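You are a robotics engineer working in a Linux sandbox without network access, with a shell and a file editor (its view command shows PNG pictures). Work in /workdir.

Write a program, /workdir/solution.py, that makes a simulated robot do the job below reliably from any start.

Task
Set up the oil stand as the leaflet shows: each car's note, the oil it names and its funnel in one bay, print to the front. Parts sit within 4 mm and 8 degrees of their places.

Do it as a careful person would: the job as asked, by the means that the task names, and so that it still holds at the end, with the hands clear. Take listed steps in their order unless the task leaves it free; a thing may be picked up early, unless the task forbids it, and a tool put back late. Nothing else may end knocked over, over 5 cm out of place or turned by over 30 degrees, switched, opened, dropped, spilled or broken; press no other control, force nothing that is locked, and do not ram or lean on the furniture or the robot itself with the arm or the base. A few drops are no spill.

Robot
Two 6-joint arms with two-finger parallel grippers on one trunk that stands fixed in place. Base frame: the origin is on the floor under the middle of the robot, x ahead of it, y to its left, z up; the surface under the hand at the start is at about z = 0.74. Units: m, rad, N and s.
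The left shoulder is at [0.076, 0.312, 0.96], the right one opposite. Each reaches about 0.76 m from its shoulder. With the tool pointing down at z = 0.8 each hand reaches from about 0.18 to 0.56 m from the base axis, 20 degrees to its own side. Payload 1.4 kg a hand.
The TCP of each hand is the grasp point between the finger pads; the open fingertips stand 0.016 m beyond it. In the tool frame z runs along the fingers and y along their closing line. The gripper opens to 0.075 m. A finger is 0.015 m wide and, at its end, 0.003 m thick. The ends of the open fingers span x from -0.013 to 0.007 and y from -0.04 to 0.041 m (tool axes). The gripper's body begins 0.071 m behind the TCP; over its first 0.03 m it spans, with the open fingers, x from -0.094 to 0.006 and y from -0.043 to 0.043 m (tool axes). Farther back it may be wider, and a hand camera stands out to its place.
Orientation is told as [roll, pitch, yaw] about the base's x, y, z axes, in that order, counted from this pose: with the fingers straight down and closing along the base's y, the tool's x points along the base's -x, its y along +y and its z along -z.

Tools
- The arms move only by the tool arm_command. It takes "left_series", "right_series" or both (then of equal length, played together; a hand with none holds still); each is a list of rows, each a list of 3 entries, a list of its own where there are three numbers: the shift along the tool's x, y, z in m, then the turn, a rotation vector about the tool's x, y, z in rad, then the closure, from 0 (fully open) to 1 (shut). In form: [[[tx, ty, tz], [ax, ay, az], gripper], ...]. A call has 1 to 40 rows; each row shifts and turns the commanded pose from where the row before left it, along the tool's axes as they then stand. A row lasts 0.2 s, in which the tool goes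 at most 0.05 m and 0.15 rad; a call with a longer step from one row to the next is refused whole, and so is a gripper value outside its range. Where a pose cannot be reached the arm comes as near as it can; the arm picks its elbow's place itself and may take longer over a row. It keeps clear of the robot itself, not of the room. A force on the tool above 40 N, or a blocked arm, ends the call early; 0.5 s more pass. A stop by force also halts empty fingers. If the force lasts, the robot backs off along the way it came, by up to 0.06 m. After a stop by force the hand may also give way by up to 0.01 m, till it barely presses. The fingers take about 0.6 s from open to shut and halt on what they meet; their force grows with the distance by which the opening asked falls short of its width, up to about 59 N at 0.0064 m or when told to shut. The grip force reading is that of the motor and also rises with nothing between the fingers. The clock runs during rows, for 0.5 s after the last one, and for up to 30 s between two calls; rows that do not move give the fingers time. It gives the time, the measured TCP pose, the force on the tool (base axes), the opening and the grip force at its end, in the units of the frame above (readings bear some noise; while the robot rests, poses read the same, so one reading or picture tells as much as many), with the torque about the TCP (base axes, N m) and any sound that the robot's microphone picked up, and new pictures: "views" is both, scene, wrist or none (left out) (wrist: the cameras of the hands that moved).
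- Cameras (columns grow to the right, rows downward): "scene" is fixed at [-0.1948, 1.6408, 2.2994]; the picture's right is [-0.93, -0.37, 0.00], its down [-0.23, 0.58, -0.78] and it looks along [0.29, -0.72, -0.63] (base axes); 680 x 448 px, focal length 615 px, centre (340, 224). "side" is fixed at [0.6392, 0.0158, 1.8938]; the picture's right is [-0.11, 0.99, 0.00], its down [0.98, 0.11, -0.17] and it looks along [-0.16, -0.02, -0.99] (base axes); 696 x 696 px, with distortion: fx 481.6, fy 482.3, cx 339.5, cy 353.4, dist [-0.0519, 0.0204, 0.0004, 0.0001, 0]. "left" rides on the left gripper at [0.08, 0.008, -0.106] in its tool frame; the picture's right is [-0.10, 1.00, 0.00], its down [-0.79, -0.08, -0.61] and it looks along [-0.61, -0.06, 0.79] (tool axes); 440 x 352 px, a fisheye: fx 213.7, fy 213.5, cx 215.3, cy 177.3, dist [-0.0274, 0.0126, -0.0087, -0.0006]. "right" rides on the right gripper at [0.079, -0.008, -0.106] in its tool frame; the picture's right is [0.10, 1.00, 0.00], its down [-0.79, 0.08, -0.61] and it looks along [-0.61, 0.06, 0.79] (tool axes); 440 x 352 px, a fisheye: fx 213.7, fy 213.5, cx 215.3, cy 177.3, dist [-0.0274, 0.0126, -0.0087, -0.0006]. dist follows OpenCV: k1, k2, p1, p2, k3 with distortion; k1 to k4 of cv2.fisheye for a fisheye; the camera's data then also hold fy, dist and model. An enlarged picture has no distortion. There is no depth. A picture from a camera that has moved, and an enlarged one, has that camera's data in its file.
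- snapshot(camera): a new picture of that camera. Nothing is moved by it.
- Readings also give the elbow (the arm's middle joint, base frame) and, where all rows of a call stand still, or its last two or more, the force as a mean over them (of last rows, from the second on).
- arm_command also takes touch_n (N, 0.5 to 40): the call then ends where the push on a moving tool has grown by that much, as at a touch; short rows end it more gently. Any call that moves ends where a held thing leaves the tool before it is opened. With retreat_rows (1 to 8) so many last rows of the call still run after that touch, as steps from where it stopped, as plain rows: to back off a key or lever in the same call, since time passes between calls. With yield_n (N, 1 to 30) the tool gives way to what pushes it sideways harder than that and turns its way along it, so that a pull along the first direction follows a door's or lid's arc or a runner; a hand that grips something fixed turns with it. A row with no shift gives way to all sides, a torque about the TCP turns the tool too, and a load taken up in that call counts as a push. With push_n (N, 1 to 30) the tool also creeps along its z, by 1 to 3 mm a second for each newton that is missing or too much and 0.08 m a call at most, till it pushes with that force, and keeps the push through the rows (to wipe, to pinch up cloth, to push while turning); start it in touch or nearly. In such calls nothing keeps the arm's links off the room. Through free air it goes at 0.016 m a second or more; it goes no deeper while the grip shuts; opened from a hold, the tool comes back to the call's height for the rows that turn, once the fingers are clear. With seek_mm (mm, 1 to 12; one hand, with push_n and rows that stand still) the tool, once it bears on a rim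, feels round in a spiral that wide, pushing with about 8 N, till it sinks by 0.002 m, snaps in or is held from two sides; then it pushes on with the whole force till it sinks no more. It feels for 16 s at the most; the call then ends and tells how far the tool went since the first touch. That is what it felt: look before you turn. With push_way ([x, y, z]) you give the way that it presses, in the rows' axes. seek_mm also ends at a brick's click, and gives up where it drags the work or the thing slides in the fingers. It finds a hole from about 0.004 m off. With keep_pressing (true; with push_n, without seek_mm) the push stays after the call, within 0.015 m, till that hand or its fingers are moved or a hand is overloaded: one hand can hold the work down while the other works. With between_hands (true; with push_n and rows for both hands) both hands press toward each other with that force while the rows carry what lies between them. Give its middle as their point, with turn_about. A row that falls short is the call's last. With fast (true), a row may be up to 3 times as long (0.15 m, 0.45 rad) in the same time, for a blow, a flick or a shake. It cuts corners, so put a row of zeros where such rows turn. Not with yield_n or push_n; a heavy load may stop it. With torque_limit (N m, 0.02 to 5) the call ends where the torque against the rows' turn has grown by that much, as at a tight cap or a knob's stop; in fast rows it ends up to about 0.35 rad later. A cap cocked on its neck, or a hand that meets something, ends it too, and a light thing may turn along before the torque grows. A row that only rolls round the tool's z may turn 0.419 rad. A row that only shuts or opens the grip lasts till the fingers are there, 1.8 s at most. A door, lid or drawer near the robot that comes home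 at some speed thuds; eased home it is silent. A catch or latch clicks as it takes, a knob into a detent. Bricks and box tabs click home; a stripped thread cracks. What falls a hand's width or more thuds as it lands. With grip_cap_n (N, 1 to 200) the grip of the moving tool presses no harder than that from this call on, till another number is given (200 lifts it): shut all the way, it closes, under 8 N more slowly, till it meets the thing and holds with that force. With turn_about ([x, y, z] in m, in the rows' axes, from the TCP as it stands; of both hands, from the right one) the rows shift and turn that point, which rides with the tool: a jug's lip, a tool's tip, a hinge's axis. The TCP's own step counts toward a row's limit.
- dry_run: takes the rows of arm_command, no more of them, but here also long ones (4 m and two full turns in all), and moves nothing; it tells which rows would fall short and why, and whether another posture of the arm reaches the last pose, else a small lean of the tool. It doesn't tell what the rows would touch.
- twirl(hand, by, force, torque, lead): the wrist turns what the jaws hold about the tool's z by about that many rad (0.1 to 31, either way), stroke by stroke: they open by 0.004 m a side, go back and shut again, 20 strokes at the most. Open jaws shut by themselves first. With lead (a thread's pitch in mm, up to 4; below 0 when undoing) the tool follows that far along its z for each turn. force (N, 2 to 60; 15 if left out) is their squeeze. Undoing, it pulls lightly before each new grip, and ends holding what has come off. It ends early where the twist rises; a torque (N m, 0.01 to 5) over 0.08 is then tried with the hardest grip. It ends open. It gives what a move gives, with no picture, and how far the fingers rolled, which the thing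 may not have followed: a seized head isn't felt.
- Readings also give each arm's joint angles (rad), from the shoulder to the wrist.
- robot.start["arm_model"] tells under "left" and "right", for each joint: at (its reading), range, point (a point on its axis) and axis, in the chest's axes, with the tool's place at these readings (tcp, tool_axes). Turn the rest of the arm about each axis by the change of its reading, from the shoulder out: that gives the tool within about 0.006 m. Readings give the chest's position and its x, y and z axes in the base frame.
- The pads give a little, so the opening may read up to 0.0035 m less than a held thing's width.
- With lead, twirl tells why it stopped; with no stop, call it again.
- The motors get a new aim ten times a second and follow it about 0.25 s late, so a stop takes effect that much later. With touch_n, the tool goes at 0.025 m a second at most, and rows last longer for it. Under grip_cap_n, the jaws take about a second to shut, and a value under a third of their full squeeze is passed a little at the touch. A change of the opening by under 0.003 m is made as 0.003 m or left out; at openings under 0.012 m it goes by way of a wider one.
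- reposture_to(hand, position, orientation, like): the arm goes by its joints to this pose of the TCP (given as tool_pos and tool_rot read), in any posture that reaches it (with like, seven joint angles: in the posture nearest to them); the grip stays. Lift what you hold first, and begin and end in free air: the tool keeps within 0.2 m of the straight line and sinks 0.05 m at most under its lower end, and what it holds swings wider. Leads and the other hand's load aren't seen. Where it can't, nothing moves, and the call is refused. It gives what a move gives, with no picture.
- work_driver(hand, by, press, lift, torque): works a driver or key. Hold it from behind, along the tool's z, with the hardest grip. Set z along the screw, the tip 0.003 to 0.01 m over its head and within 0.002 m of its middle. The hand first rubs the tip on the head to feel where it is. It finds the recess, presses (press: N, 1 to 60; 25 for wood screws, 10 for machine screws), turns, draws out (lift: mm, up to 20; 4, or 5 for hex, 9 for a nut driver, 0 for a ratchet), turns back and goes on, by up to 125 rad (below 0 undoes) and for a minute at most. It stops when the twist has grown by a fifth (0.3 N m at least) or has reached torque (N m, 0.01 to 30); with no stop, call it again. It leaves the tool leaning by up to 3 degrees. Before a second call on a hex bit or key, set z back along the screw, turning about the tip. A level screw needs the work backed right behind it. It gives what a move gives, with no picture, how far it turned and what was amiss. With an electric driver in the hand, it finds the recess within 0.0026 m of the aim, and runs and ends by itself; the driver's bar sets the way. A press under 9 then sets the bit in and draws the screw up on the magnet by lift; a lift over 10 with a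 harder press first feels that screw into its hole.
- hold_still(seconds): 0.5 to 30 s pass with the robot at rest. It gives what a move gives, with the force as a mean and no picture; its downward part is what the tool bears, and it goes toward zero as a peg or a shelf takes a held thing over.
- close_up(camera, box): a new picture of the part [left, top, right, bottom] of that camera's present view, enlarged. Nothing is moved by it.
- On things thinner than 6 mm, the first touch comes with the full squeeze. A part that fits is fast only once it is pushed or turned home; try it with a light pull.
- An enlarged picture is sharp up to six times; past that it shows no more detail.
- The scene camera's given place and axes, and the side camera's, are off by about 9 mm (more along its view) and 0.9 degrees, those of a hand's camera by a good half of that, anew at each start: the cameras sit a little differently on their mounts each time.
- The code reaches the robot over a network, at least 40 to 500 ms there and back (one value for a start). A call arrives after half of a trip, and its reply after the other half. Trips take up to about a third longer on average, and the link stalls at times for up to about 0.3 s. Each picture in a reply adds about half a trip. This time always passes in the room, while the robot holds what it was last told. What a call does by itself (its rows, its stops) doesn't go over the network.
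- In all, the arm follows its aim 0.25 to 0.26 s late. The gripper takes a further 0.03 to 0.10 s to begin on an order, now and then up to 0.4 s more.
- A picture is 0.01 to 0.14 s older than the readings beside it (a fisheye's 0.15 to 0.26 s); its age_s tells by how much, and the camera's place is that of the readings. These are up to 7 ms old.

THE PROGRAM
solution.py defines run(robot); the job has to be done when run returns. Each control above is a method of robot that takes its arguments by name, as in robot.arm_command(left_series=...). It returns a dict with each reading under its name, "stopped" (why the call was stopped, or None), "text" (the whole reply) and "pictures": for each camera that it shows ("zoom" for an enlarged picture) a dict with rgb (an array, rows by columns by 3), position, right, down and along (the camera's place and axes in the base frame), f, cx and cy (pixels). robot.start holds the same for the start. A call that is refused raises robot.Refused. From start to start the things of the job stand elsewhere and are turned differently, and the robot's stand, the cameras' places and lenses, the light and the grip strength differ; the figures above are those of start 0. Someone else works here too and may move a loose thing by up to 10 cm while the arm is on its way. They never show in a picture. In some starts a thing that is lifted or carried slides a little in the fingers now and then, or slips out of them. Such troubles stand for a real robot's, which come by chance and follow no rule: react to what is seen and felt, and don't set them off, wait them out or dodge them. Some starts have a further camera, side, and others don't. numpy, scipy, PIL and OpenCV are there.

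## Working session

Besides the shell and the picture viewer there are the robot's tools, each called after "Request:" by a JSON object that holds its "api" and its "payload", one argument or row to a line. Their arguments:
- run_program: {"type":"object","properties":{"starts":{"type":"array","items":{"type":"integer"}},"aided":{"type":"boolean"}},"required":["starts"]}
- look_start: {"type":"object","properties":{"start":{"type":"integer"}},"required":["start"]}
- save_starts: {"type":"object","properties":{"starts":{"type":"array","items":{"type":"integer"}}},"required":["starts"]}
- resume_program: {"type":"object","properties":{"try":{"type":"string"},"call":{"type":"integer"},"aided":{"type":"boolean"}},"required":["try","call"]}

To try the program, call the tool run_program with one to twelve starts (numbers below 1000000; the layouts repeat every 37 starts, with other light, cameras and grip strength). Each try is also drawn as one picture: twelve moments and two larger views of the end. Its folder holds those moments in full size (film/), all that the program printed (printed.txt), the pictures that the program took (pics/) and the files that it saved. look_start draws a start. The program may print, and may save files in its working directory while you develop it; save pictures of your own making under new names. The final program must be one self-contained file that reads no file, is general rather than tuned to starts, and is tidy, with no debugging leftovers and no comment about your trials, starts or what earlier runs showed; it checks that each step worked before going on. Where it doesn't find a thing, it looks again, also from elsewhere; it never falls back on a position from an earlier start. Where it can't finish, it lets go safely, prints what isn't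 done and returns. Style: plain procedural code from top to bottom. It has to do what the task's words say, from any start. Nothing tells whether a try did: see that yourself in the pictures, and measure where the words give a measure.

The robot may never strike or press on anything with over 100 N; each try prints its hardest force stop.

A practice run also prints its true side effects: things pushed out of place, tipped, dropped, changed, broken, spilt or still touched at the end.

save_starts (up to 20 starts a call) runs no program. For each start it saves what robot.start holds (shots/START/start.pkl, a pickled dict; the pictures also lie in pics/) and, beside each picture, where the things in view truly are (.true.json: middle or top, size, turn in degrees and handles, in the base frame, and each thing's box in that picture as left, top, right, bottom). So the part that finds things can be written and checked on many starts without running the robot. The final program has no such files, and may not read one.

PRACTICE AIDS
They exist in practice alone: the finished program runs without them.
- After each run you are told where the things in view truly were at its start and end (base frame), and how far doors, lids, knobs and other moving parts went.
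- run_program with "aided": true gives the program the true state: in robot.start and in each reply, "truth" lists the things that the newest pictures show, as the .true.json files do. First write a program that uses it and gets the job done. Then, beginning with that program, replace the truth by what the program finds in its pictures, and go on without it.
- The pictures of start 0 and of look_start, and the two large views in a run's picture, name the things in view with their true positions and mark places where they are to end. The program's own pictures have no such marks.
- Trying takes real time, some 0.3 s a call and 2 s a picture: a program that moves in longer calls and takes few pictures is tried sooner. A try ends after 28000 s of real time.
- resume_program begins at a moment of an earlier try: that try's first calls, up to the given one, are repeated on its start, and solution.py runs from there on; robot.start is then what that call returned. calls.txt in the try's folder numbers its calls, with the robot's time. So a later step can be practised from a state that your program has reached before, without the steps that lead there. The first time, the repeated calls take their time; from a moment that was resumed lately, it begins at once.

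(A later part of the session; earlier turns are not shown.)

```bash
cd /workdir && cat p_job.py d_base.py d_a.py d_r.py d_e1.py
```

```text
# ---------------------------------------------------------------- picking and placing


def grip(job, arm, width, **options):
    arm.closure = float(np.clip(1 - width / OPENING, 0, 1))
    send(job, arm, [arm.aim], **options)


def holds(arm, hold):
    return arm.closure == 1 and (hold.width == 0 or max(hold.width - 0.006, 0.0003) < arm.width < hold.width + 0.004)


def take_hold(job, move):
    """Go to a thing, see that it is still there, and shut the fingers on it."""
    thing, arm, hold = move.thing, move.arm, move.hold
    park(job, other_arm(job, arm))
    grip(job, arm, hold.wide)
    travel(job, arm, joints_for(arm, thing.T @ move.grasp @ shift(-STAND_OFF * Z))[0])
    pics = [look(job, arm)]
    found = measure(job, thing, pics, thing.T)
    T, clear = facing(job, thing, pics, found.T)
    if thing.kind not in ("tray", "rail") and clear > CLEAR and apart(T, found.T)[1] > 0.1:
        found = measure(job, thing, pics, T)
    note("pre-grasp", thing, found)
    far, angle = apart(found.T @ move.grasp, thing.T @ move.grasp)
    found_again = any(last.unseen and has_stayed(thing, last.origin) for last in thing.setbacks[-1:])
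    if found.match > SURE / 2 and far < 0.008 and angle < 0.2:
        thing.T = move.origin = found.T
    elif found.match > SURE or not found_again:
        move.unseen = True
        raise Setback(f"the {thing.name} is not where it was")
    tool = thing.T @ move.grasp
    near = tool @ shift(-0.02 * Z)
    settle(job, arm, near, tool[:3, 2], near[None, :3, 3], 0.0015)
    glide(job, arm, tool @ shift(hold.press * Z), touching=hold.press > 0)
    grip(job, arm, 0, grip_cap_n=hold.force)
    note("gripped", thing, None, arm, tool)
    if not holds(arm, hold):
        raise Setback(f"the fingers missed the {thing.name}")
    arm.held, thing.in_hand = thing, shift((inv(tool_at(arm, arm.q)) @ tool)[:3, 3] * (1, 0, 1)) @ inv(move.grasp)


def watch(job, arm):
    """A picture of the held thing from the other hand, if that can get a view of it."""
    thing, other = arm.held, other_arm(job, arm)
    try:
        if is_parked(other):
            look_at(job, other, apply(thing.T, thing.form["skin"][::3]), [], thing, -1.5 * X * (thing.kind == "note"))
        else:
            look(job, other)
    except Setback:
        return []
    return [blot(other.pic, [apply(arm.pic.tool, points) for points in hand_hulls(arm.width)], 5)]


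def check_hold(arm, hold):
    if not holds(arm, hold):
        raise Setback(f"the {arm.held.name} has slipped from the fingers")


def look_in_hand(job, arm, hold):
    """See how the held thing sits in the fingers.

    The other hand looks too where the thing has slid, and at a note of which the holding hand sees only the edge."""
    thing, pics, edge_on = arm.held, [look(job, arm)], hold is CARRYING["note"]
    check_hold(arm, hold)
    found = first_good(thing, fits_in_hand(job, thing, pics, arm.pic.tool))
    note("in hand", thing, found, arm)
    slid = np.linalg.norm(apply(found.T - thing.T, thing.form["skin"]), axis=1).max() > 0.007
    if slid or found.match < SURE / 1.5 or edge_on or not is_parked(other_arm(job, arm)):
        pics += watch(job, arm)
        found = first_good(thing, fits_in_hand(job, thing, pics, arm.pic.tool))
        note("watched", thing, found, arm)
    if found.match > SURE / 1.5 and (len(pics) == 2 or not edge_on):
        thing.T, thing.in_hand = found.T, inv(arm.pic.tool) @ found.T


def lower(job, arm, tool, rim):
    """Let the held thing down past a rim, which is so high over its goal, and tell whether it went.

    On the rim it is rubbed about; a funnel, which would swing in the fingers, is lifted and tried beside."""
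    depth = min(0.3 * rim, 0.006)
    over, on, under = (shift((rim + k * depth) * Z) @ tool for k in (1, -1, -2.3))
    zigzag = vec((0.7, 0, 0), (-1, 0, 0), (1, 0.7, 0), (-1, 0.7, 0), (1, -0.7, 0), (-1, -0.7, 0), (0, 0, 0))
    tries = [(0.15, [on, *(shift(k * depth * zigzag) @ on), under]) for k in (1.1, 1.6)]
    if arm.held.kind == "funnel":
        tries = [(0.2, [over, *(shift(0.009 * way) @ [over, under])]) for way in (X, Y, -X, -Y)]
    for pace, stops in [(0.2, [under]), *tries]:
        glide(job, arm, *stops, pace=pace, touching=True)
        note("down %d" % len(stops), arm.held, None, arm, tool)
        if (tool_at(arm, arm.q) - tool)[2, 3] < rim - depth:
            return True
    return False


def hold_over(job, arm, hold, T):
    """Bring the held thing to rest at a pose, by what the camera sees."""
    thing, skin = arm.held, arm.held.form["skin"]
    for _ in range(2):
        look_in_hand(job, arm, hold)
        settle(job, arm, T @ inv(thing.in_hand), -Z, apply(T, skin[skin[:, 2] < 0.001]), 0.001)
        note("hover", thing, None, arm, T @ inv(thing.in_hand))


def place(job, arm, hold, target):
    """Set the held thing down, and see that it is down.

    Into a tight place it goes with one corner first, which is then drawn to the walls."""
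    thing, rim, side = arm.held, sunk(arm.held, hold, target), SIDE[arm.hand]
    corner, tilt, inward = hold.tipping * (rim > 0) * vec((1, side, 1), (side, 1, 1), (1, side, 1))
    tipped, inward = target @ shift(corner) @ spin(tilt) @ shift(-corner), target[:3, :3].round() @ inward
    entry, pressed = shift(inward * (1, 1, 0)) @ tipped, shift(inward * (-1.2, -1.2, 1))
    way = [shift(inward) @ tipped, pressed @ tipped, pressed @ target] if inward.any() else []
    above = shift(clear_height(thing, hold, target) * Z) @ target
    park(job, other_arm(job, arm))
    travel(job, arm, nearest_joints(arm, above @ inv(thing.in_hand)))
    for _ in range(3):
        hold_over(job, arm, hold, shift((rim + 0.008) * Z) @ entry)
        hand = inv(thing.in_hand)
        if rim < 0.008 or lower(job, arm, entry @ hand, rim):
            glide(job, arm, *([*way, shift(-0.002 * Z) @ target] @ hand), pace=0.22, touching=True)
            note("bottom", thing, None, arm, target @ hand)
            look_in_hand(job, arm, hold)
            miss = middle_of(thing, thing.T) - middle_of(thing, target)
            if miss[2] < max(0.45 * rim, 0.005) and np.hypot(*miss[:2]) < (0.012 if thing.kind == "funnel" or not rim else 0.006):
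                return
        glide(job, arm, shift(clear_height(thing, hold, target) * Z) @ tool_at(arm, arm.q))
    raise Setback(f"the {thing.name} does not go into its place")


def let_go(job, arm, hold, target):
    """Leave the weight to the support, open the fingers and draw them back."""
    tool = tool_at(arm, arm.q)
    if arm.held:
        arm.held.T, arm.held = tool @ arm.held.in_hand if in_stand(arm.held, target) else target, None
    glide(job, arm, tool, touching=True)
    grip(job, arm, max(hold.release, arm.width + hold.release - hold.width) if arm.closure == 1 else arm.width)
    glide(job, arm, tool @ shift(-STAND_OFF * Z))


def carry_out(job, move):
    thing, arm, hold = move.thing, move.arm, move.hold
    take_hold(job, move)
    if hold is DRAGGING:
        glide(job, arm, move.target @ move.grasp, touching=True)
    elif hold is TWISTING:
        glide(job, arm, shift(0.005 * Z) @ move.target @ inv(thing.in_hand))
        look_in_hand(job, arm, hold)
        for height in (0.005, -0.002):
            glide(job, arm, shift(height * Z) @ move.target @ inv(thing.in_hand), touching=height < 0)
        note("bottom", thing, None, arm, move.target @ inv(thing.in_hand))
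    else:
        glide(job, arm, shift(clear_height(thing, hold, thing.T) * Z) @ thing.T @ inv(thing.in_hand))
        check_hold(arm, hold)
        place(job, arm, hold, move.target)
    let_go(job, arm, hold, move.target)
    find(job, thing, [look(job, a) for a in job.arms.values() if not is_parked(a)])


def recover(job, move):
    """After a setback: put back what is still held, get the hand free, and find the thing again."""
    thing, arm, hold, target = move.thing, move.arm, move.hold, move.origin
    send(job, arm, [arm.aim])
    if arm.held and holds(arm, hold) and hold.settings:
        try:
            glide(job, arm, shift(LIFT * Z) @ tool_at(arm, arm.q))
            target = resting_place(job, arm, hold, move.origin)
            place(job, arm, hold, target)
        except Setback as setback:
            print(setback)
    if arm.held and not holds(arm, hold):
        arm.held, thing.fallen = None, True
    if arm.closure == 1:
        let_go(job, arm, hold, target)
    find(job, thing, [look(job, arm)])


def insist(action, *arguments):
    """Do something, and after a setback once or twice more."""
    for _ in range(2):
        try:
            return action(*arguments)
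        except Setback as setback:
            print("SETBACK", setback)
    return action(*arguments)


def is_set(part):
    """Whether a part is down in its seat, which then leaves it no more play than is allowed, and faces the right way."""
    if part.T is None:
        return False
    move = middle_of(part, part.T) - middle_of(part, part.goal)
    angles = np.degrees(rotvec(part.T @ inv(part.goal)))
    height, limits = {"tray": (0.0018, (5, 5, 6)), "funnel": (0.005, (9, 9, 3.5)), "note": (0.004, (7, 18, 15))}.get(part.kind, (0.004, (8, 8, 15)))
    return np.linalg.norm(move[:2]) < 0.006 and move[2] < height and (np.abs(angles) < limits).all()


def set_part(job, part):
    """Make one move after the other until a part is seen in its place."""
    for _ in range(16):
        if is_set(part):
            part.T = part.goal if part.kind in UPRIGHT else part.T
            return
        move = next_move(job, part)
        show(move)
        if not np.isfinite(move.cost):
            break
        try:
            carry_out(job, move)
        except Setback as setback:
            print("SETBACK", setback)
            move.thing.setbacks.append(move)
            insist(recover, job, move)
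    raise Setback(f"the {part.name} could not be set")


def all_still_set(job, parts):
    """Look over the stand with both hands, and find in these pictures the parts that a touch could have moved."""
    loose = [part for part in parts if part.kind not in ("tray", "rail")]
    points, pics = np.vstack([apply(part.T, part.form["marks"][::6, :3]) for part in loose]), []
    for arm in job.arms.values():
        pics.append(look_at(job, arm, points, pics, toward=unit(2 * Z - X)))
    for part in loose:
        find(job, part, pics)
    return all(is_set(part) for part in parts)


def new_job(robot):
    return SimpleNamespace(robot=robot, arms={hand: new_arm(robot.start, hand) for hand in SIDE}, things=new_things(),
                           searching=True, trunk=shift(-AHEAD))


def work(job, parts):
    for _ in range(3):
        for part in parts:
            set_part(job, part)
        if all_still_set(job, parts):
            return

import pickle,time,sys,traceback,copy
np.set_printoptions(precision=1,suppress=True,linewidth=190)
DBG=SimpleNamespace(calls=0,truth={},S=None,job=None,log=[],clock=0,reply=None,busy=None)
def mmdeg(T):
    d=unstep(T); return np.concatenate([d[...,:3]*1e3,np.degrees(d[...,3:])],-1)
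class Spy:
    def __init__(s,r): s.r=r; s.start=r.start; s.Refused=r.Refused; s.take(r.start)
    def take(s,rep):
        for t in rep.get('truth',None) or []:
            o=DBG.truth.get(t['name'])
            if o and DBG.S is not None and 'centre' in t and t['name'] not in (DBG.busy,'measuring glass'):
                d=np.linalg.norm(vec(*t['centre'])-o['centre']); a=abs((t.get('yaw',0)-o.get('yaw',0)+180)%360-180)
                if d>0.004 or a>3: print('MOVED',DBG.calls,t['name'],(vec(*o['centre'])-DBG.S)*1e3,o.get('yaw'),'at',o['at'],'->',(vec(*t['centre'])-DBG.S)*1e3,t.get('yaw'),t.get('tilt'))
            DBG.truth[t['name']]=dict(t,at=DBG.calls)
        if DBG.S is None and 'orange oil note' in DBG.truth:
            n=DBG.truth['orange oil note']['centre']; DBG.S=vec(n[0]+0.0255,n[1]-0.215,0.74)
        DBG.clock=rep.get('clock',DBG.clock); DBG.reply=rep
    def __getattr__(s,k):
        def f(**kw):
            rep=getattr(s.r,k)(**kw); DBG.calls+=1; s.take(rep)
            if rep.get('stopped'): print('   STOP call',DBG.calls,rep['stopped'])
            return rep
        return f
def true_name(thing):
    w=thing.name.split()
    return {'note':w[0]+' oil note','bottle':'small %s oil bottle'%w[0],'funnel':'small '+thing.name}.get(thing.kind,thing.name)
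def true_of(thing):
    t=DBG.truth.get(true_name(thing))
    if t is None or DBG.S is None: return ''
    return 'true %s yaw %.0f tilt %s%s'%((vec(*t['centre'])-DBG.S)*1e3,t['yaw'],t.get('tilt',0),'' if t['at']>=DBG.calls-1 else ' OLD')
def centre_of(thing,T):
    p=thing.form['skin']; return apply(T,((p.min(0)+p.max(0))/2)[None])[0]*1e3
def note(tag,thing,found=None,arm=None,tool=None):
    out='%3d %5.0f %-9s %-13s'%(DBG.calls,DBG.clock,tag,thing.name)
    if found is not None:
        out+=' m %.2f/%.2f/%d at %s r %s'%(found.match,found.met,found.count,centre_of(thing,found.T),mmdeg(found.T)[3:])
        if arm is not None: out+=' d %s stand %.2f'%(mmdeg(inv(arm.pic.tool)@found.T@inv(thing.in_hand)),arm.pic.met)
        out+=' '+true_of(thing)
    if tool is not None:
        T=tool_at(arm,arm.q); out+=' miss %s %s w %.1f F %s g %.0f'%((T-tool)[:3,3]*1e3,mmdeg(T@inv(tool))[3:],arm.width*1e3,vec(*DBG.reply[arm.hand+'_contact_force']),DBG.reply[arm.hand+'_grasp_force'])
    print(out)
    if tag=='gripped': DBG.busy=true_name(thing)
    if tag=='find': DBG.busy=None
    if found is not None:
        pic=max((a.pic for a in DBG.job.arms.values()),key=lambda p:p.n)
        DBG.log.append((tag,thing.name,found.T,thing.T,pic,{k:t.T for k,t in DBG.job.things.items()},true_of(thing)))
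_look=look
def look(job,arm):
    p=_look(job,arm); p.n=DBG.calls; return p
def save(job,name):
    pickle.dump({k:v for k,v in vars(job).items() if k!='robot'}|dict(calls=DBG.calls,S=DBG.S),open(name,'wb'))
def show(m):
    G=m.grasp; t=m.thing
    k='twist' if m.hold is TWISTING else 'drag' if m.hold is DRAGGING else 'stop' if not in_stand(t,m.target) else 'set'
    print('PLAN call %d %s %s w%.0f cost %.1f'%(DBG.calls,t.name,k,m.hold.width*1e3,m.cost),m.arm.hand,'yaw %.0f lean %.0f y %.0f'%(np.degrees(np.arctan2(-G[0,1],G[1,1])),np.degrees(np.arcsin(-G[2,0])),apply(G,vec(0,0,.016)[None])[0,1]*1e3),'to',mmdeg(m.target))
    DBG.states[DBG.calls]=pickle.dumps(slim(DBG.job))
DBG.states={}
def slim(job):
    d={k:v for k,v in vars(job).items() if k not in('robot','pics','move')}
    d['things']={k:SimpleNamespace(**{**vars(t),'form':None,'setbacks':[]}) for k,t in job.things.items()}
    return d|dict(calls=DBG.calls,S=DBG.S)
def restore(job,path,call):
    d=pickle.loads(pickle.load(open(path,'rb'))[call]); DBG.S=d.pop('S'); DBG.calls=d.pop('calls')
    for k,t in d['things'].items(): t.form=job.things[k].form; t.rests=job.things[k].rests; t.bay=job.things[k].bay; t.fallen=getattr(t,'fallen',False)
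    vars(job).update(d)
_send=send
DBG.moves=[]
def send(job,arm,poses,**o):
    q0=aimed_joints(arm)
    try: return _send(job,arm,poses,**o)
    finally: DBG.moves.append((DBG.calls,arm.hand,inverse(arm.hand,np.array(poses))[0],q0,arm.q,arm.held and arm.held.name,arm.sag))
def finish(job):
    pickle.dump(DBG.log,open('log.pkl','wb')); pickle.dump(DBG.moves,open('moves.pkl','wb')); pickle.dump(DBG.states,open('states.pkl','wb')); pickle.dump(getattr(job,'pics',None),open('survey_pics.pkl','wb'))

_glide=glide
def glide(job,arm,*stops,**o):
    _glide(job,arm,*stops,**o)
    if DBG.verbose: print('      glide',DBG.calls,(tool_at(arm,arm.q)-stops[-1])[:3,3]*1e3,np.degrees(arm.sag).round(2).tolist())
DBG.verbose=False
def run(robot):
    job=DBG.job=new_job(Spy(robot))
    try:
        find_all(job)
        work(job,[t for t in job.things.values() if t.goal is not None])
        for a in job.arms.values(): park(job,a)
    except Exception: traceback.print_exc(file=sys.stdout)
    finish(job)
    print('CPU %.0f CLOCK %.0f'%(time.process_time(),DBG.clock))
def run(robot):
    job=DBG.job=SimpleNamespace(robot=Spy(robot),things=new_things())
    restore(job,'/workdir/runs/%s/states.pkl'%RESUME[0],RESUME[1])
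    try:
        work(job,[t for t in job.things.values() if t.goal is not None])
        for a in job.arms.values(): park(job,a)
    except Exception: traceback.print_exc(file=sys.stdout)
    finish(job)
    print('CPU %.0f CLOCK %.0f'%(time.process_time(),DBG.clock))
def tr(thing):
    t=DBG.truth[true_name(thing)]; return {k:v for k,v in t.items() if k not in('name','box')}
def pinch(job,arm,thing,G,force,press,lift=0.03):
    grip(job,arm,0.075)
    tool=thing.T@G
    travel(job,arm,joints_for(arm,tool@shift(-STAND_OFF*Z))[0]); pics=[look(job,arm)]
    f=measure(job,thing,pics,thing.T); note('pre',thing,f)
    if f.match>0.2: thing.T=f.T
    tool=thing.T@G; near=shift(0.012*Z)@tool
    settle(job,arm,near,-Z,near[None,:3,3],0.001)
    glide(job,arm,shift(-press*Z)@tool,touching=True); note('down',thing,None,arm,tool)
    grip(job,arm,0,grip_cap_n=force); note('shut',thing,None,arm,tool)
    send(job,arm,[arm.aim]*3); note('shut',thing,None,arm,tool)
    if lift:
        glide(job,arm,shift(lift*Z)@tool); look(job,arm); note('lifted',thing,f,arm if False else None); note('lifted',thing,None,arm,shift(lift*Z)@tool); print(tr(thing))
    return tool
def edge_grasps(x,z,leans):
    # tool in the note's frame: b = lean from the note's -z toward +x
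    out=[]
    for b in leans:
        for flip in (0,np.pi):
            out.append(shift(vec(x,0,z)*MM)@turn(Y,-np.radians(b))@pose(DOWN)@turn(Z,flip)@shift(-vec(1.2,0,16)*MM))
    return np.array(out)
def run(robot):
    job=DBG.job=SimpleNamespace(robot=Spy(robot),things=new_things())
    restore(job,'/workdir/runs/%s/states.pkl'%RESUME[0],RESUME[1])
    try:
        t=job.things['orange note']; m=plan_carry(job,t); arm=m.arm
        take_hold(job,m); glide(job,arm,shift(0.035*Z)@t.T@inv(t.in_hand))
        tgt=shift(vec(-190,70,4)*MM)@turn(Z,-0.6)@turn(Y,0.35)
        travel(job,arm,nearest_joints(arm,shift(0.03*Z)@tgt@inv(t.in_hand))); glide(job,arm,tgt@inv(t.in_hand))
        arm.held=None; grip(job,arm,0.04); glide(job,arm,shift(0.08*Z)@tool_at(arm,arm.q))
        pics=[look(job,arm)]; print(tr(t))
        c=vec(*tr(t)['centre'])-DBG.S
        for a in (arm,arm,job.arms['right']): pics.append(look_at(job,a,c+dots((-.03,.03),(-.03,.03),[0]),pics,t))
        park(job,job.arms['right'])
        c=vec(*tr(t)['centre'])-DBG.S
        fs=[refine(job,t,pics,shift(c*(1,1,0))@turn(Z,a)@LYING_NOTE,0.003,0.2) for a in np.arange(0,6.28,0.2)]
        f=max(fs,key=lambda f:f.met); t.T=f.T; note('lying',t,f); pickle.dump((pics,f.T),open('lying.pkl','wb'))
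        for lean,force,press in ((0,3,0.001),(35,3,0.001),(35,4,0.003),(42,4,0.002)):
            G=edge_grasps(1,30,[90-lean]); G=shift(-0.0062*np.sin(np.radians(lean))*X)@G
            best=max(((joints_for(a,t.T@g)[1],i,h) for i,g in enumerate(G) for h,a in job.arms.items() if h=='left'))
            print('TRY',lean,force,press,best)
            if best[0]<0: continue
            try:
                tool=pinch(job,arm,t,G[best[1]],force,press)
                if arm.width>0.06 and lean:
                    here=tool_at(arm,arm.q); p=here[:3,3]
                    glide(job,arm,shift(p+0.04*Z)@turn(t.T[:3,1],-0.8)@shift(-p)@here); look(job,arm); note('turned',t,f); print(arm.width,tr(t))
                    glide(job,arm,here)
                glide(job,arm,tool); grip(job,arm,0.075); glide(job,arm,shift(0.05*Z)@tool); look(job,arm); print(tr(t))
            except Setback as e: print('SETBACK',e)
        for name,force in (('blue note',8),('green note',20)):
            t=job.things[name]; G=edge_grasps(0,36,[20])[0]
            tool=pinch(job,arm,t,G,force,0,0); look(job,arm); note('squeezed',t,f); print(tr(t))
            grip(job,arm,0.075); glide(job,arm,tool@shift(-0.05*Z))
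        park(job,arm)
    except Exception: traceback.print_exc(file=sys.stdout)
    finish(job)
    print('CPU %.0f CLOCK %.0f'%(time.process_time(),DBG.clock))
```

```bash
cd /workdir && cat t_dev.py t_edit.py t3.py t17.py t13.py t15.py; ls runs
```

```text
import pickle,glob,json,time,sys
from PIL import Image
np.set_printoptions(precision=2,suppress=True,linewidth=170)
def draw(pic,items=(),scale=2,others=(),mask=False,pts=(),gamma=1):
    im=cv2.resize(pic.rgb,None,fx=scale,fy=scale,interpolation=cv2.INTER_CUBIC)
    if gamma!=1: im=((im/255.)**gamma*255).astype('u1')
    if mask:
        m=cv2.resize(pic.free,im.shape[1::-1],interpolation=cv2.INTER_NEAREST); im[m==0,2]=np.maximum(im[m==0,2],110)
    def dots(uv,col,r=13):
        for u in uv: cv2.circle(im,tuple(np.round(((u+.5)*scale-.5)*16).astype(int).tolist()),r,col,-1,cv2.LINE_AA,4)
    for form,T,col in items: dots(seen_edges(pic,form,T,others)[1],col)
    for P,col in pts: dots(project(pic,P),col,20)
    return im
def label(im,t):
    cv2.putText(im,t,(3,14),0,0.45,(0,0,0),3);cv2.putText(im,t,(3,14),0,0.45,(255,255,0),1); return im
def sheet(ims,cols=2,out='v/a.png'):
    h=max(i.shape[0] for i in ims);w=max(i.shape[1] for i in ims); cols=min(cols,len(ims))
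    o=np.zeros((h*((len(ims)+cols-1)//cols),w*cols,3),'u1')
    for k,i in enumerate(ims): o[h*(k//cols):,w*(k%cols):][:i.shape[0],:i.shape[1]]=i
    Image.fromarray(o).save('/workdir/'+out)
def mmdeg(T):
    d=unstep(T); return np.concatenate([d[...,:3]*1e3,np.degrees(d[...,3:])],-1)
def true_things(tr,S=None):
    if S is None:
        n=tr['orange oil note']['centre']; S=vec(n[0]+0.0255,n[1]-0.215,0.74)
    out={}
    for name,t in tr.items():
        c=vec(*t['centre'])-S; w=name.split()
        if name=='drip tray': k='drip tray'
        elif name=='funnel rail': k='funnel rail'
        elif w[-1]=='note': k=w[0]+' note'
        elif name.endswith('oil bottle'): k=w[1]+' bottle'
        elif w[-1]=='funnel': k=w[1]+' funnel'
        else: continue
        if w[-1]=='funnel':
            sx=0.04*(1 if t['yaw']>90 else -1)*0; ax=unit(vec(0,-0.987,0.16)); T=shift([c[0],-0.163,0.0055])@turn(X,np.pi/2-0.16)@turn(Z,np.pi+(0.3 if t['yaw']>90 else -0.3))
        else: T=shift(c-t['size'][2]/2*Z)@turn(Z,np.radians(t['yaw']+90))
        out[k]=T
    out['note rack']=shift([-.0255,.215,0]); out['red bottle']=shift([.21,.262,0])
    return out,S
def box_pts(T,s,n=40):
    P=[]
    for ax in range(3):
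        for a in (-1,1):
            for b in (-1,1):
                q=np.zeros((n,3)); q[:,ax]=np.linspace(-1,1,n); q[:,(ax+1)%3]=a; q[:,(ax+2)%3]=b; P.append(s[:3]+q*s[3:6])
    return apply(T,np.vstack(P))
def surveys(): return [(d,pickle.load(open(d,'rb'))) for d in sorted(glob.glob('runs/01[12]_start*/survey.pkl'))]
def rect(p,T,us,vs,ax=(1,2),at=0):
    U,V=np.meshgrid(us,vs); P=np.full(U.shape+(3,),float(at)); P[...,ax[0]]=U; P[...,ax[1]]=V
    return cv2.remap(p.rgb,project(p,apply(T,P*MM)).astype('f4'),None,cv2.INTER_CUBIC)
def job_of(D):
    job=SimpleNamespace(arms=D['arms'],things=new_things(),surveyed=True); job.trunk=trunk_pose(job); return job
def ideal(s):
    import truthlib
    tt,S=true_things(truthlib.truth(s)); st=truthlib.start(s)
    job=SimpleNamespace(arms={h:new_arm(st,h) for h in SIDE},things=new_things(),surveyed=True,trunk=shift(-S))
    for a in job.arms.values(): a.model[:3]=AHEAD-S
    for k,T in tt.items(): job.things[k].T=T
    if len(tt)<13: print('missing',set(job.things)-set(tt))
    return job,S
def gdesc(thing,G):
    return 'yaw %.0f lean %.0f y %.0f'%(np.degrees(np.arctan2(-G[0,1],G[1,1])),np.degrees(np.arcsin(-G[2,0])),apply(G,vec(0,0,.016)[None])[0,1]*1e3)
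def why(job,t,T,opening,sel=None):
    K=HANDLING[t.kind]; names=['bench','rig','shelf','leaf','leaf0','leaf2','leaf20','stand','beam']+[o.name for o in job.things.values() if o.T is not None and o is not t]
    for arm in job.arms.values():
        tools=T@K.grasps; h=clear_height(t,T)
        q,sl=joints_for(arm,np.array([tools,tools@shift(-STAND_OFF*Z),shift(h*Z)@tools]))
        for k in range(len(tools)):
            if sel and not sel(K.grasps[k],k): continue
            if sl[:,k].min()<-.15: continue
            b=arm_balls(arm,q[:,k],hand_balls(opening)); g=np.array([gaps([B],b) for B in scenery(job,t)]); tip=np.r_[np.zeros(13,bool),hand_balls(opening)[:,2]>-.025]
            out=''
            for m in (tip,~tip):
                gg=np.where(m,g,1); i=np.unravel_index(gg.argmin(),gg.shape); out+=' | %.1f %s w%d %s'%(gg.min()*1e3,names[i[0]],i[1],i[2] if i[2]<13 else (hand_balls(opening)[i[2]-13]*1e3).round())
            print(arm.hand[0],gdesc(t,K.grasps[k]),'slack',sl[:,k],np.degrees(q[0,k]).round(),out)
def all_surveys():
    out=[]
    for d,D in surveys():
        job=job_of(D); job.pics=D['pics']
        for k,T in true_things(D['truth'])[0].items(): job.things[k].T=T
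        out.append((d,job))
    for d in sorted(glob.glob('runs/*/surveyed.pkl')): out.append((d,SimpleNamespace(**pickle.load(open(d,'rb')))))
    return out
def logs(p,c):
    r,g,b=np.moveaxis(np.log(c/p.bench+.05),-1,0); return np.stack([r-g,b-g,g],-1)
def scene(poses):
    job=SimpleNamespace(things=new_things(),trunk=shift(-AHEAD),searching=False)
    for k,T in poses.items(): job.things[k].T=T
    return job
def cen(t,T): p=apply(T,t.form['skin']); return ((p.min(0)+p.max(0))/2*1e3).round(1)
def load(d): return pickle.load(open(f'runs/{d}/log.pkl','rb'))
def state(d,call):
    D=pickle.loads(pickle.load(open(f'runs/{d}/states.pkl','rb'))[call]); job=SimpleNamespace(**D); f=new_things()
    for k,t in job.things.items(): t.form=f[k].form; t.rests=f[k].rests; t.bay=f[k].bay; t.fallen=getattr(t,'fallen',False)
    return job
def nearest(job,arm,q,own=None):
    own=own_balls(arm) if own is None else own
    names=['bench','rig','shelf','leaf','leaf0','leaf2','leaf20','stand','beam']+[o.name for o in job.things.values() if o.T is not None and not (arm.held and o.name==arm.held.name)]
    b=arm_balls(arm,q,own); g=np.array([gaps([B],b) for B in scenery(job,arm.held)]); i=np.unravel_index(g.argmin(),g.shape)
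    return '%.1f %s %s room %.1f'%(g.min()*1e3,names[i[0]],i[1] if i[1]<13 else (own[i[1]-13]*1e3).round(),1e3*room(arm,q,scenery(job,arm.held),own).min())
def edit(f,*pairs):
    f='/workdir/'+f; s=open(f).read()
    for a,b in pairs:
        assert s.count(a)==1,(f,a,s.count(a))
        s=s.replace(a,b)
    open(f,'w').write(s)
def swap(f,a,b,new):
    f='/workdir/'+f; s=open(f).read(); i=s.index(a); j=s.index(b,i+1) if b else len(s)
    open(f,'w').write(s[:i]+new+s[j:])
def show(s,m,tag=''):
    t=m.thing; G=m.grasp
    k='twist' if m.hold is TWISTING else 'drag' if m.hold is DRAGGING else 'stop' if not in_stand(t,m.target) else 'set'
    return '%s:%s/%s%.1f'%(t.name[:2]+t.kind[0],k,m.arm.hand[0],m.cost)
for s in map(int,sys.argv[1:]) if len(sys.argv)>1 else range(37):
    job,S=ideal(s); job.searching=False; out=[]; t0=time.time()
    for t in job.things.values():
        if t.goal is None: continue
        for n in range(8):
            far,ang=apart(t.T,t.goal)
            if far<.005 and ang<(.05 if t.kind=='funnel' else .25): break
            m=next_move(job,t); out.append(show(s,m))
            if not np.isfinite(m.cost): break
            m.thing.T=m.target
        t.T=t.goal
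    print(s,' '.join(out),'%.0fs'%(time.time()-t0),flush=True)
def desc(t,f): return 'm %.2f met %.2f n %d at %s tilt %.0f yaw %.0f'%(f.match,f.met,f.count,cen(t,f.T),np.degrees(np.arccos(f.T[2,2])),(np.degrees(np.arctan2(f.T[1,1],f.T[0,1])))%360-180)
for d,nm,a,b in (('028_start10','orange note',466,481),('029_start10','blue note',436,702),('030_start48','drip tray',43,76),('027_start10','blue note',476,478),('027_start1','blue note',504,507)):
    E=[e for e in load(d) if e[0]=='find' and e[1]==nm and a<=e[4].n<=b]
    job=scene(E[0][5]); t=job.things[nm]; t.fallen=True; print(d,nm,E[0][6],'last',cen(t,t.T))
    pics=list({e[4].n:e[4] for e in E}.values())
    for n in (2,3,4,6):
        if n>len(pics): break
        t0=time.time(); f=best_fit(job,t,pics[:n],True); f.T,c=facing(job,t,pics[:n],f.T)
        print('  ',n,desc(t,f),'clear %.2f'%c,'%.0fs'%(time.time()-t0))
# re-measure logged entries; usage: kind runs...
import re
def parse(tr):
    m=re.match(r'true \[(.*)\] yaw (\S+) tilt (\S+)$',tr)
    return None if not m else (np.array(m[1].split(),float),float(m[2]),float(m[3]))
kind=sys.argv[1]; rows=[]
for d in sys.argv[2:]:
    for tag,name,T,T0,pic,poses,tr in load(d):
        t=parse(tr)
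        if not name.endswith(kind) or t is None or T0 is None or (tag=='find' and pic.n<40): continue
        job=scene(poses); th=job.things[name]
        th.T=T0; f=first_good(th,fits_in_hand(job,th,[pic],pic.tool)) if tag=='in hand' else measure(job,th,[pic],T0)
        e=lambda T: np.r_[cen(th,T)-t[0],(np.degrees(np.arctan2(T[1,0],T[0,0]))-90-t[1]+180)%360-180]
        rows.append(np.r_[e(T0),e(T),e(f.T),f.match,f.met])
        if np.abs(e(f.T)).max()>3 or f.match<SURE: print(d,pic.n,tag,name,'prior',e(T0).round(1),'old',e(T).round(1),'new',e(f.T).round(1),'%.2f %.2f'%(f.match,f.met))
R=np.array(rows); print(len(R),'rms',np.sqrt((R**2).mean(0)),'\nmedian',np.median(np.abs(R),0))
d=sys.argv[1]; ns=[int(x) for x in sys.argv[2:]]
ims=[]
for tag,nm,T,T0,pic,poses,tr in load(d):
    if pic.n not in ns: continue
    job=scene(poses); t=job.things[nm]
    im=draw(pic,[(t.form,T0,(255,0,255)),(t.form,T,(0,255,255))],others=scenery(job,t),scale=1.5)
    ims.append(label(im,f'{pic.n} {tag} {tr}'))
sheet(ims,3)
003_start0
004_start2
005_start17
005_start22
005_start36
005_start8
007_start2
007_start27
007_start6
008_start0
009_start2
009_start6
010_start0
010_start1
011_start0
012_start1
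012_start16
012_start17
012_start24
012_start27
012_start3
012_start40
012_start7
013_start0
013_start2
014_start2
015_start2
016_start2
017_start2
018_start0
018_start2
019_start2
020_start2
021_start17
022_start17
022_start2
023_start17
024_start17
025_start17
026_start3
026_start9
027_start1
027_start10
028_start10
029_start10
030_start41
030_start42
030_start48
031_start41
```

```bash
cd /workdir && (timeout 560 ./mk t3.py 0 1 2 3 6 7 9 10 12 16 > /tmp/t3a.txt 2>&1 &) ; timeout 560 ./mk t13.py note 030_start41 030_start42 2>&1 | tail -20; sleep 100; cat /tmp/t3a.txt
```

```text
030_start42 394 in hand blue note prior [ 0.  -0.3  0.7 -0.9] old [ 0.1 -0.1  1.  -1.4] new [ 0.1 -0.1  1.  -1.4] 0.19 0.81
030_start42 402 in hand blue note prior [-0.1  0.   0.  -0.1] old [  0.6   4.8 -16.3   2.2] new [  2.8 -15.9 -35.3   2.3] 0.06 0.18
030_start42 403 watched blue note prior [-0.1  0.   0.  -0.1] old [-0.2  1.4  0.8  0. ] new [ 6.8 17.4 -5.2 24. ] 0.67 0.67
030_start42 408 find blue note prior [-0.2  1.4  1.8  0. ] old [0.1 0.5 2.3 0.7] new [0.1 1.5 2.  0.6] 0.35 0.72
030_start42 412 pre-grasp green note prior [-0.8  0.4 -0.1  0. ] old [-0.1 -3.1 -0.1  0.4] new [-0.1 -3.1 -0.1  0.4] 0.87 0.87
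030_start42 422 watched green note prior [ 0.4 -2.7 -0.6  0.2] old [ 0.2 -3.5 -0.2 -0.2] new [-2.1 -3.5  0.7  0.5] 0.78 0.78
030_start42 425 in hand green note prior [ 0.1 -4.   0.1  1.3] old [  1.7   3.5 -12.8   0.8] new [ 0.7 -3.8 -0.1  1.8] 0.57 0.87
030_start42 434 in hand green note prior [ 0.7 -0.8 -0.1  0.1] old [ 0.7 -0.8 -0.1  0.1] new [ 0.7 -0.8 -0.1  0.1] 0.00 0.00
030_start42 435 watched green note prior [ 0.7 -0.8 -0.1  0.1] old [ 0.5 -0.4  0.6  0.3] new [ 3.4 -0.4  1.7  0.4] 0.36 0.72
030_start42 440 find green note prior [0.5 0.6 0.6 0.3] old [ 2.4  0.9  1.1 -0.4] new [3.7 1.2 1.  0.3] 0.51 0.82
030_start42 467 in hand green note prior [-0.2  0.7  0.3  0. ] old [  2.4 -10.4 -17.8  -0. ] new [-0.2  0.7  0.3  0. ] 0.00 0.00
030_start42 468 watched green note prior [-0.2  0.7  0.3  0. ] old [  0.7   4.3 -28.6   3.8] new [2.5 0.1 1.3 0.6] 0.19 0.55
030_start42 473 find green note prior [  0.7   3.3 -28.6   3.8] old [  1.7   2.3 -29.6   2.4] new [  2.    4.5 -26.3   1.9] 0.76 0.76
030_start42 476 find green note prior [  0.7   3.3 -28.6   3.8] old [-0.8 -0.3  0.4 -0. ] new [  7.6   6.3 -23.8   1.4] 0.90 0.92
030_start42 519 find blue note prior [0.1 0.5 2.3 0.7] old [ 1.  -0.7  2.3  0.5] new [ 3.4 -0.3  1.3  0.2] 0.43 0.76
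030_start42 522 find blue note prior [0.1 0.5 2.3 0.7] old [ 1.5 -0.5 -1.4  0.5] new [0.2 1.  0.9 0.9] 0.30 0.50
030_start42 525 find blue note prior [0.1 0.5 2.3 0.7] old [ 1.9 -0.7 -1.7  0.6] new [ 3.  -0.7  3.2  2. ] 0.56 0.77
030_start42 533 find green note prior [-0.8 -0.3  0.4 -0. ] old [-0.9 -0.8 -0.4 -0. ] new [ 4.6 -1.  -1.7  0.2] 0.70 0.80
90 rms [0.76 1.16 4.41 0.78 1.29 3.66 9.92 0.94 1.99 2.85 5.93 2.77 0.62 0.74] 
median [0.4  0.5  0.6  0.26 0.7  0.7  0.9  0.36 0.7  0.7  1.   0.48 0.58 0.76]
0 drt:set/r2.1 grb:stop/r3.9 fur:set/r2.3 orf:set/r2.2 orf:twist/r0.5 blf:set/r2.7 blf:twist/r1.0 grf:set/r1.7 grb:set/l0.4 blb:stop/l3.7 blb:set/r0.5 grb:set/r1.2 orn:set/l0.8 bln:set/l0.8 grn:set/l1.1 35s
1 drt:set/l0.4 fur:drag/r0.6 fur:set/l0.2 orf:set/r2.1 orf:twist/r0.4 blf:set/r1.3 blf:twist/r0.3 grb:stop/r4.4 grf:set/r1.5 grf:twist/l0.3 grb:set/l0.4 blb:set/l0.4 grb:set/r0.4 orn:set/l0.6 bln:set/l0.9 grn:set/l0.9 84s
```

```bash
cd /workdir && cat /tmp/t3a.txt; for r in 027_start10 028_start10 029_start10 030_start48; do echo == $r; ./pr $r | grep -B3 -A1 -E "STOP|slipped" | cut -c1-170 | head -40; done
```

```text
0 drt:set/r2.1 grb:stop/r3.9 fur:set/r2.3 orf:set/r2.2 orf:twist/r0.5 blf:set/r2.7 blf:twist/r1.0 grf:set/r1.7 grb:set/l0.4 blb:stop/l3.7 blb:set/r0.5 grb:set/r1.2 orn:set/l0.8 bln:set/l0.8 grn:set/l1.1 35s
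1 drt:set/l0.4 fur:drag/r0.6 fur:set/l0.2 orf:set/r2.1 orf:twist/r0.4 blf:set/r1.3 blf:twist/r0.3 grb:stop/r4.4 grf:set/r1.5 grf:twist/l0.3 grb:set/l0.4 blb:set/l0.4 grb:set/r0.4 orn:set/l0.6 bln:set/l0.9 grn:set/l0.9 84s
== 027_start10
PLAN call 352 green bottle set cost 0.8 right yaw 40 lean 48 y 4 to [-10.5 -78 10.4 0 0 0.]
355 1042 pre-grasp green bottle m 0.59/0.59/200 at [155.2 -279.1 73.1] r [-0 -0 -82.2] true [153.5 -278 73.] yaw -172 tilt 0
359 1050 gripped green bottle miss [0.9 -1 0.1] [-0 0.2 0.1] w 29.2 F [-1.9 -0.7 0.4] g 46
 STOP call 360 stopped in row 7 (right hand): the held thing left the tool; the commanded pose is now the measured one
SETBACK the right arm ended early: stopped in row 7 (right hand): the held thing left the tool; the commanded pose is now the measured one
--
434 1214 bottom blue note miss [0.4 -0.3 -1.6] [-0.3 -0.1 -0.] w 1.5 F [-0.5 1.3 0.1] g 31
435 1218 level blue note miss [1 6.2 -3.] [-0.3 0.2 -0.1] w 1.5 F [-0.9 0.7 -0.9] g 32
439 1224 find blue note m 0.25/0.86/22 at [-59.3 4.6 34.3] r [0.4 -6.5 3.] true [-61.5 -5 40.] yaw -90 tilt 11
 STOP call 440 stopped in row 16 (left hand): the arm was blocked; the commanded pose is now the measured one
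SETBACK the left arm ended early: stopped in row 16 (left hand): the arm was blocked; the commanded pose is now the measured one
== 028_start10
456 1293 watched orange note m 0.85/0.85/76 at [-63.8 75 44.6] r [-2.8 -5.9 -0.1] d [-0.2 -0.6 -0.5 0.2 -0.3 -0.7] stand 0.72 true [-62.5 76 44.] yaw -90 tilt 7
458 1296 in hand orange note m 0.00/0.00/0 at [-64.5 75.4 65.3] r [-0.4 -6 0.5] d [-0.4 -0.4 -0.2 0 -0.1 -0.] stand 0.75 true [-62.5 76 64.] yaw -89 tilt 7
459 1297 watched orange note m 0.95/0.95/102 at [-64.2 75.3 65.] r [0.3 -6.7 0.1] d [-0.7 -0.3 0.2 -0.3 0.6 0.8] stand 0.75 true [-62.5 76 64.] yaw -89 tilt 7
 STOP call 461 stopped in row 6 (left hand): the held thing left the tool; the commanded pose is now the measured one
SETBACK the left arm ended early: stopped in row 6 (left hand): the held thing left the tool; the commanded pose is now the measured one
== 029_start10
PLAN call 422 blue note set cost 0.8 left yaw -90 lean 30 y 9 to [-60.5 0 10.4 0 -6.5 0.]
426 1208 pre-grasp blue note m 0.77/0.77/46 at [-68.8 215.7 28.1] r [-0 0 0.3] true [-67.5 215 28.] yaw -90 tilt 0
429 1214 gripped blue note miss [-1.1 -1.2 -0.6] [0.1 0 0.] w 1.5 F [-0.2 0.5 -0.3] g 31
 STOP call 431 stopped in row 8 (left hand): the held thing left the tool; the commanded pose is now the measured one
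SETBACK the left arm ended early: stopped in row 8 (left hand): the held thing left the tool; the commanded pose is now the measured one
== 030_start48
PLAN call 29 drip tray set cost 2.2 left yaw -90 lean 15 y 39 to [49.5 0 11.7 0 -3 0.]
 33 137 pre-grasp drip tray m 0.77/0.77/166 at [-131.3 -11.7 9.] r [0 -0 11.3] true [-131.5 -12 9.] yaw -79 tilt 0
 36 142 gripped drip tray miss [-0.1 -0.1 0.3] [-0 0 0.1] w 2.5 F [-0.5 -0.4 -0.4] g 37
 STOP call 38 stopped in row 8 (left hand): the held thing left the tool; the commanded pose is now the measured one
SETBACK the left arm ended early: stopped in row 8 (left hand): the held thing left the tool; the commanded pose is now the measured one
```

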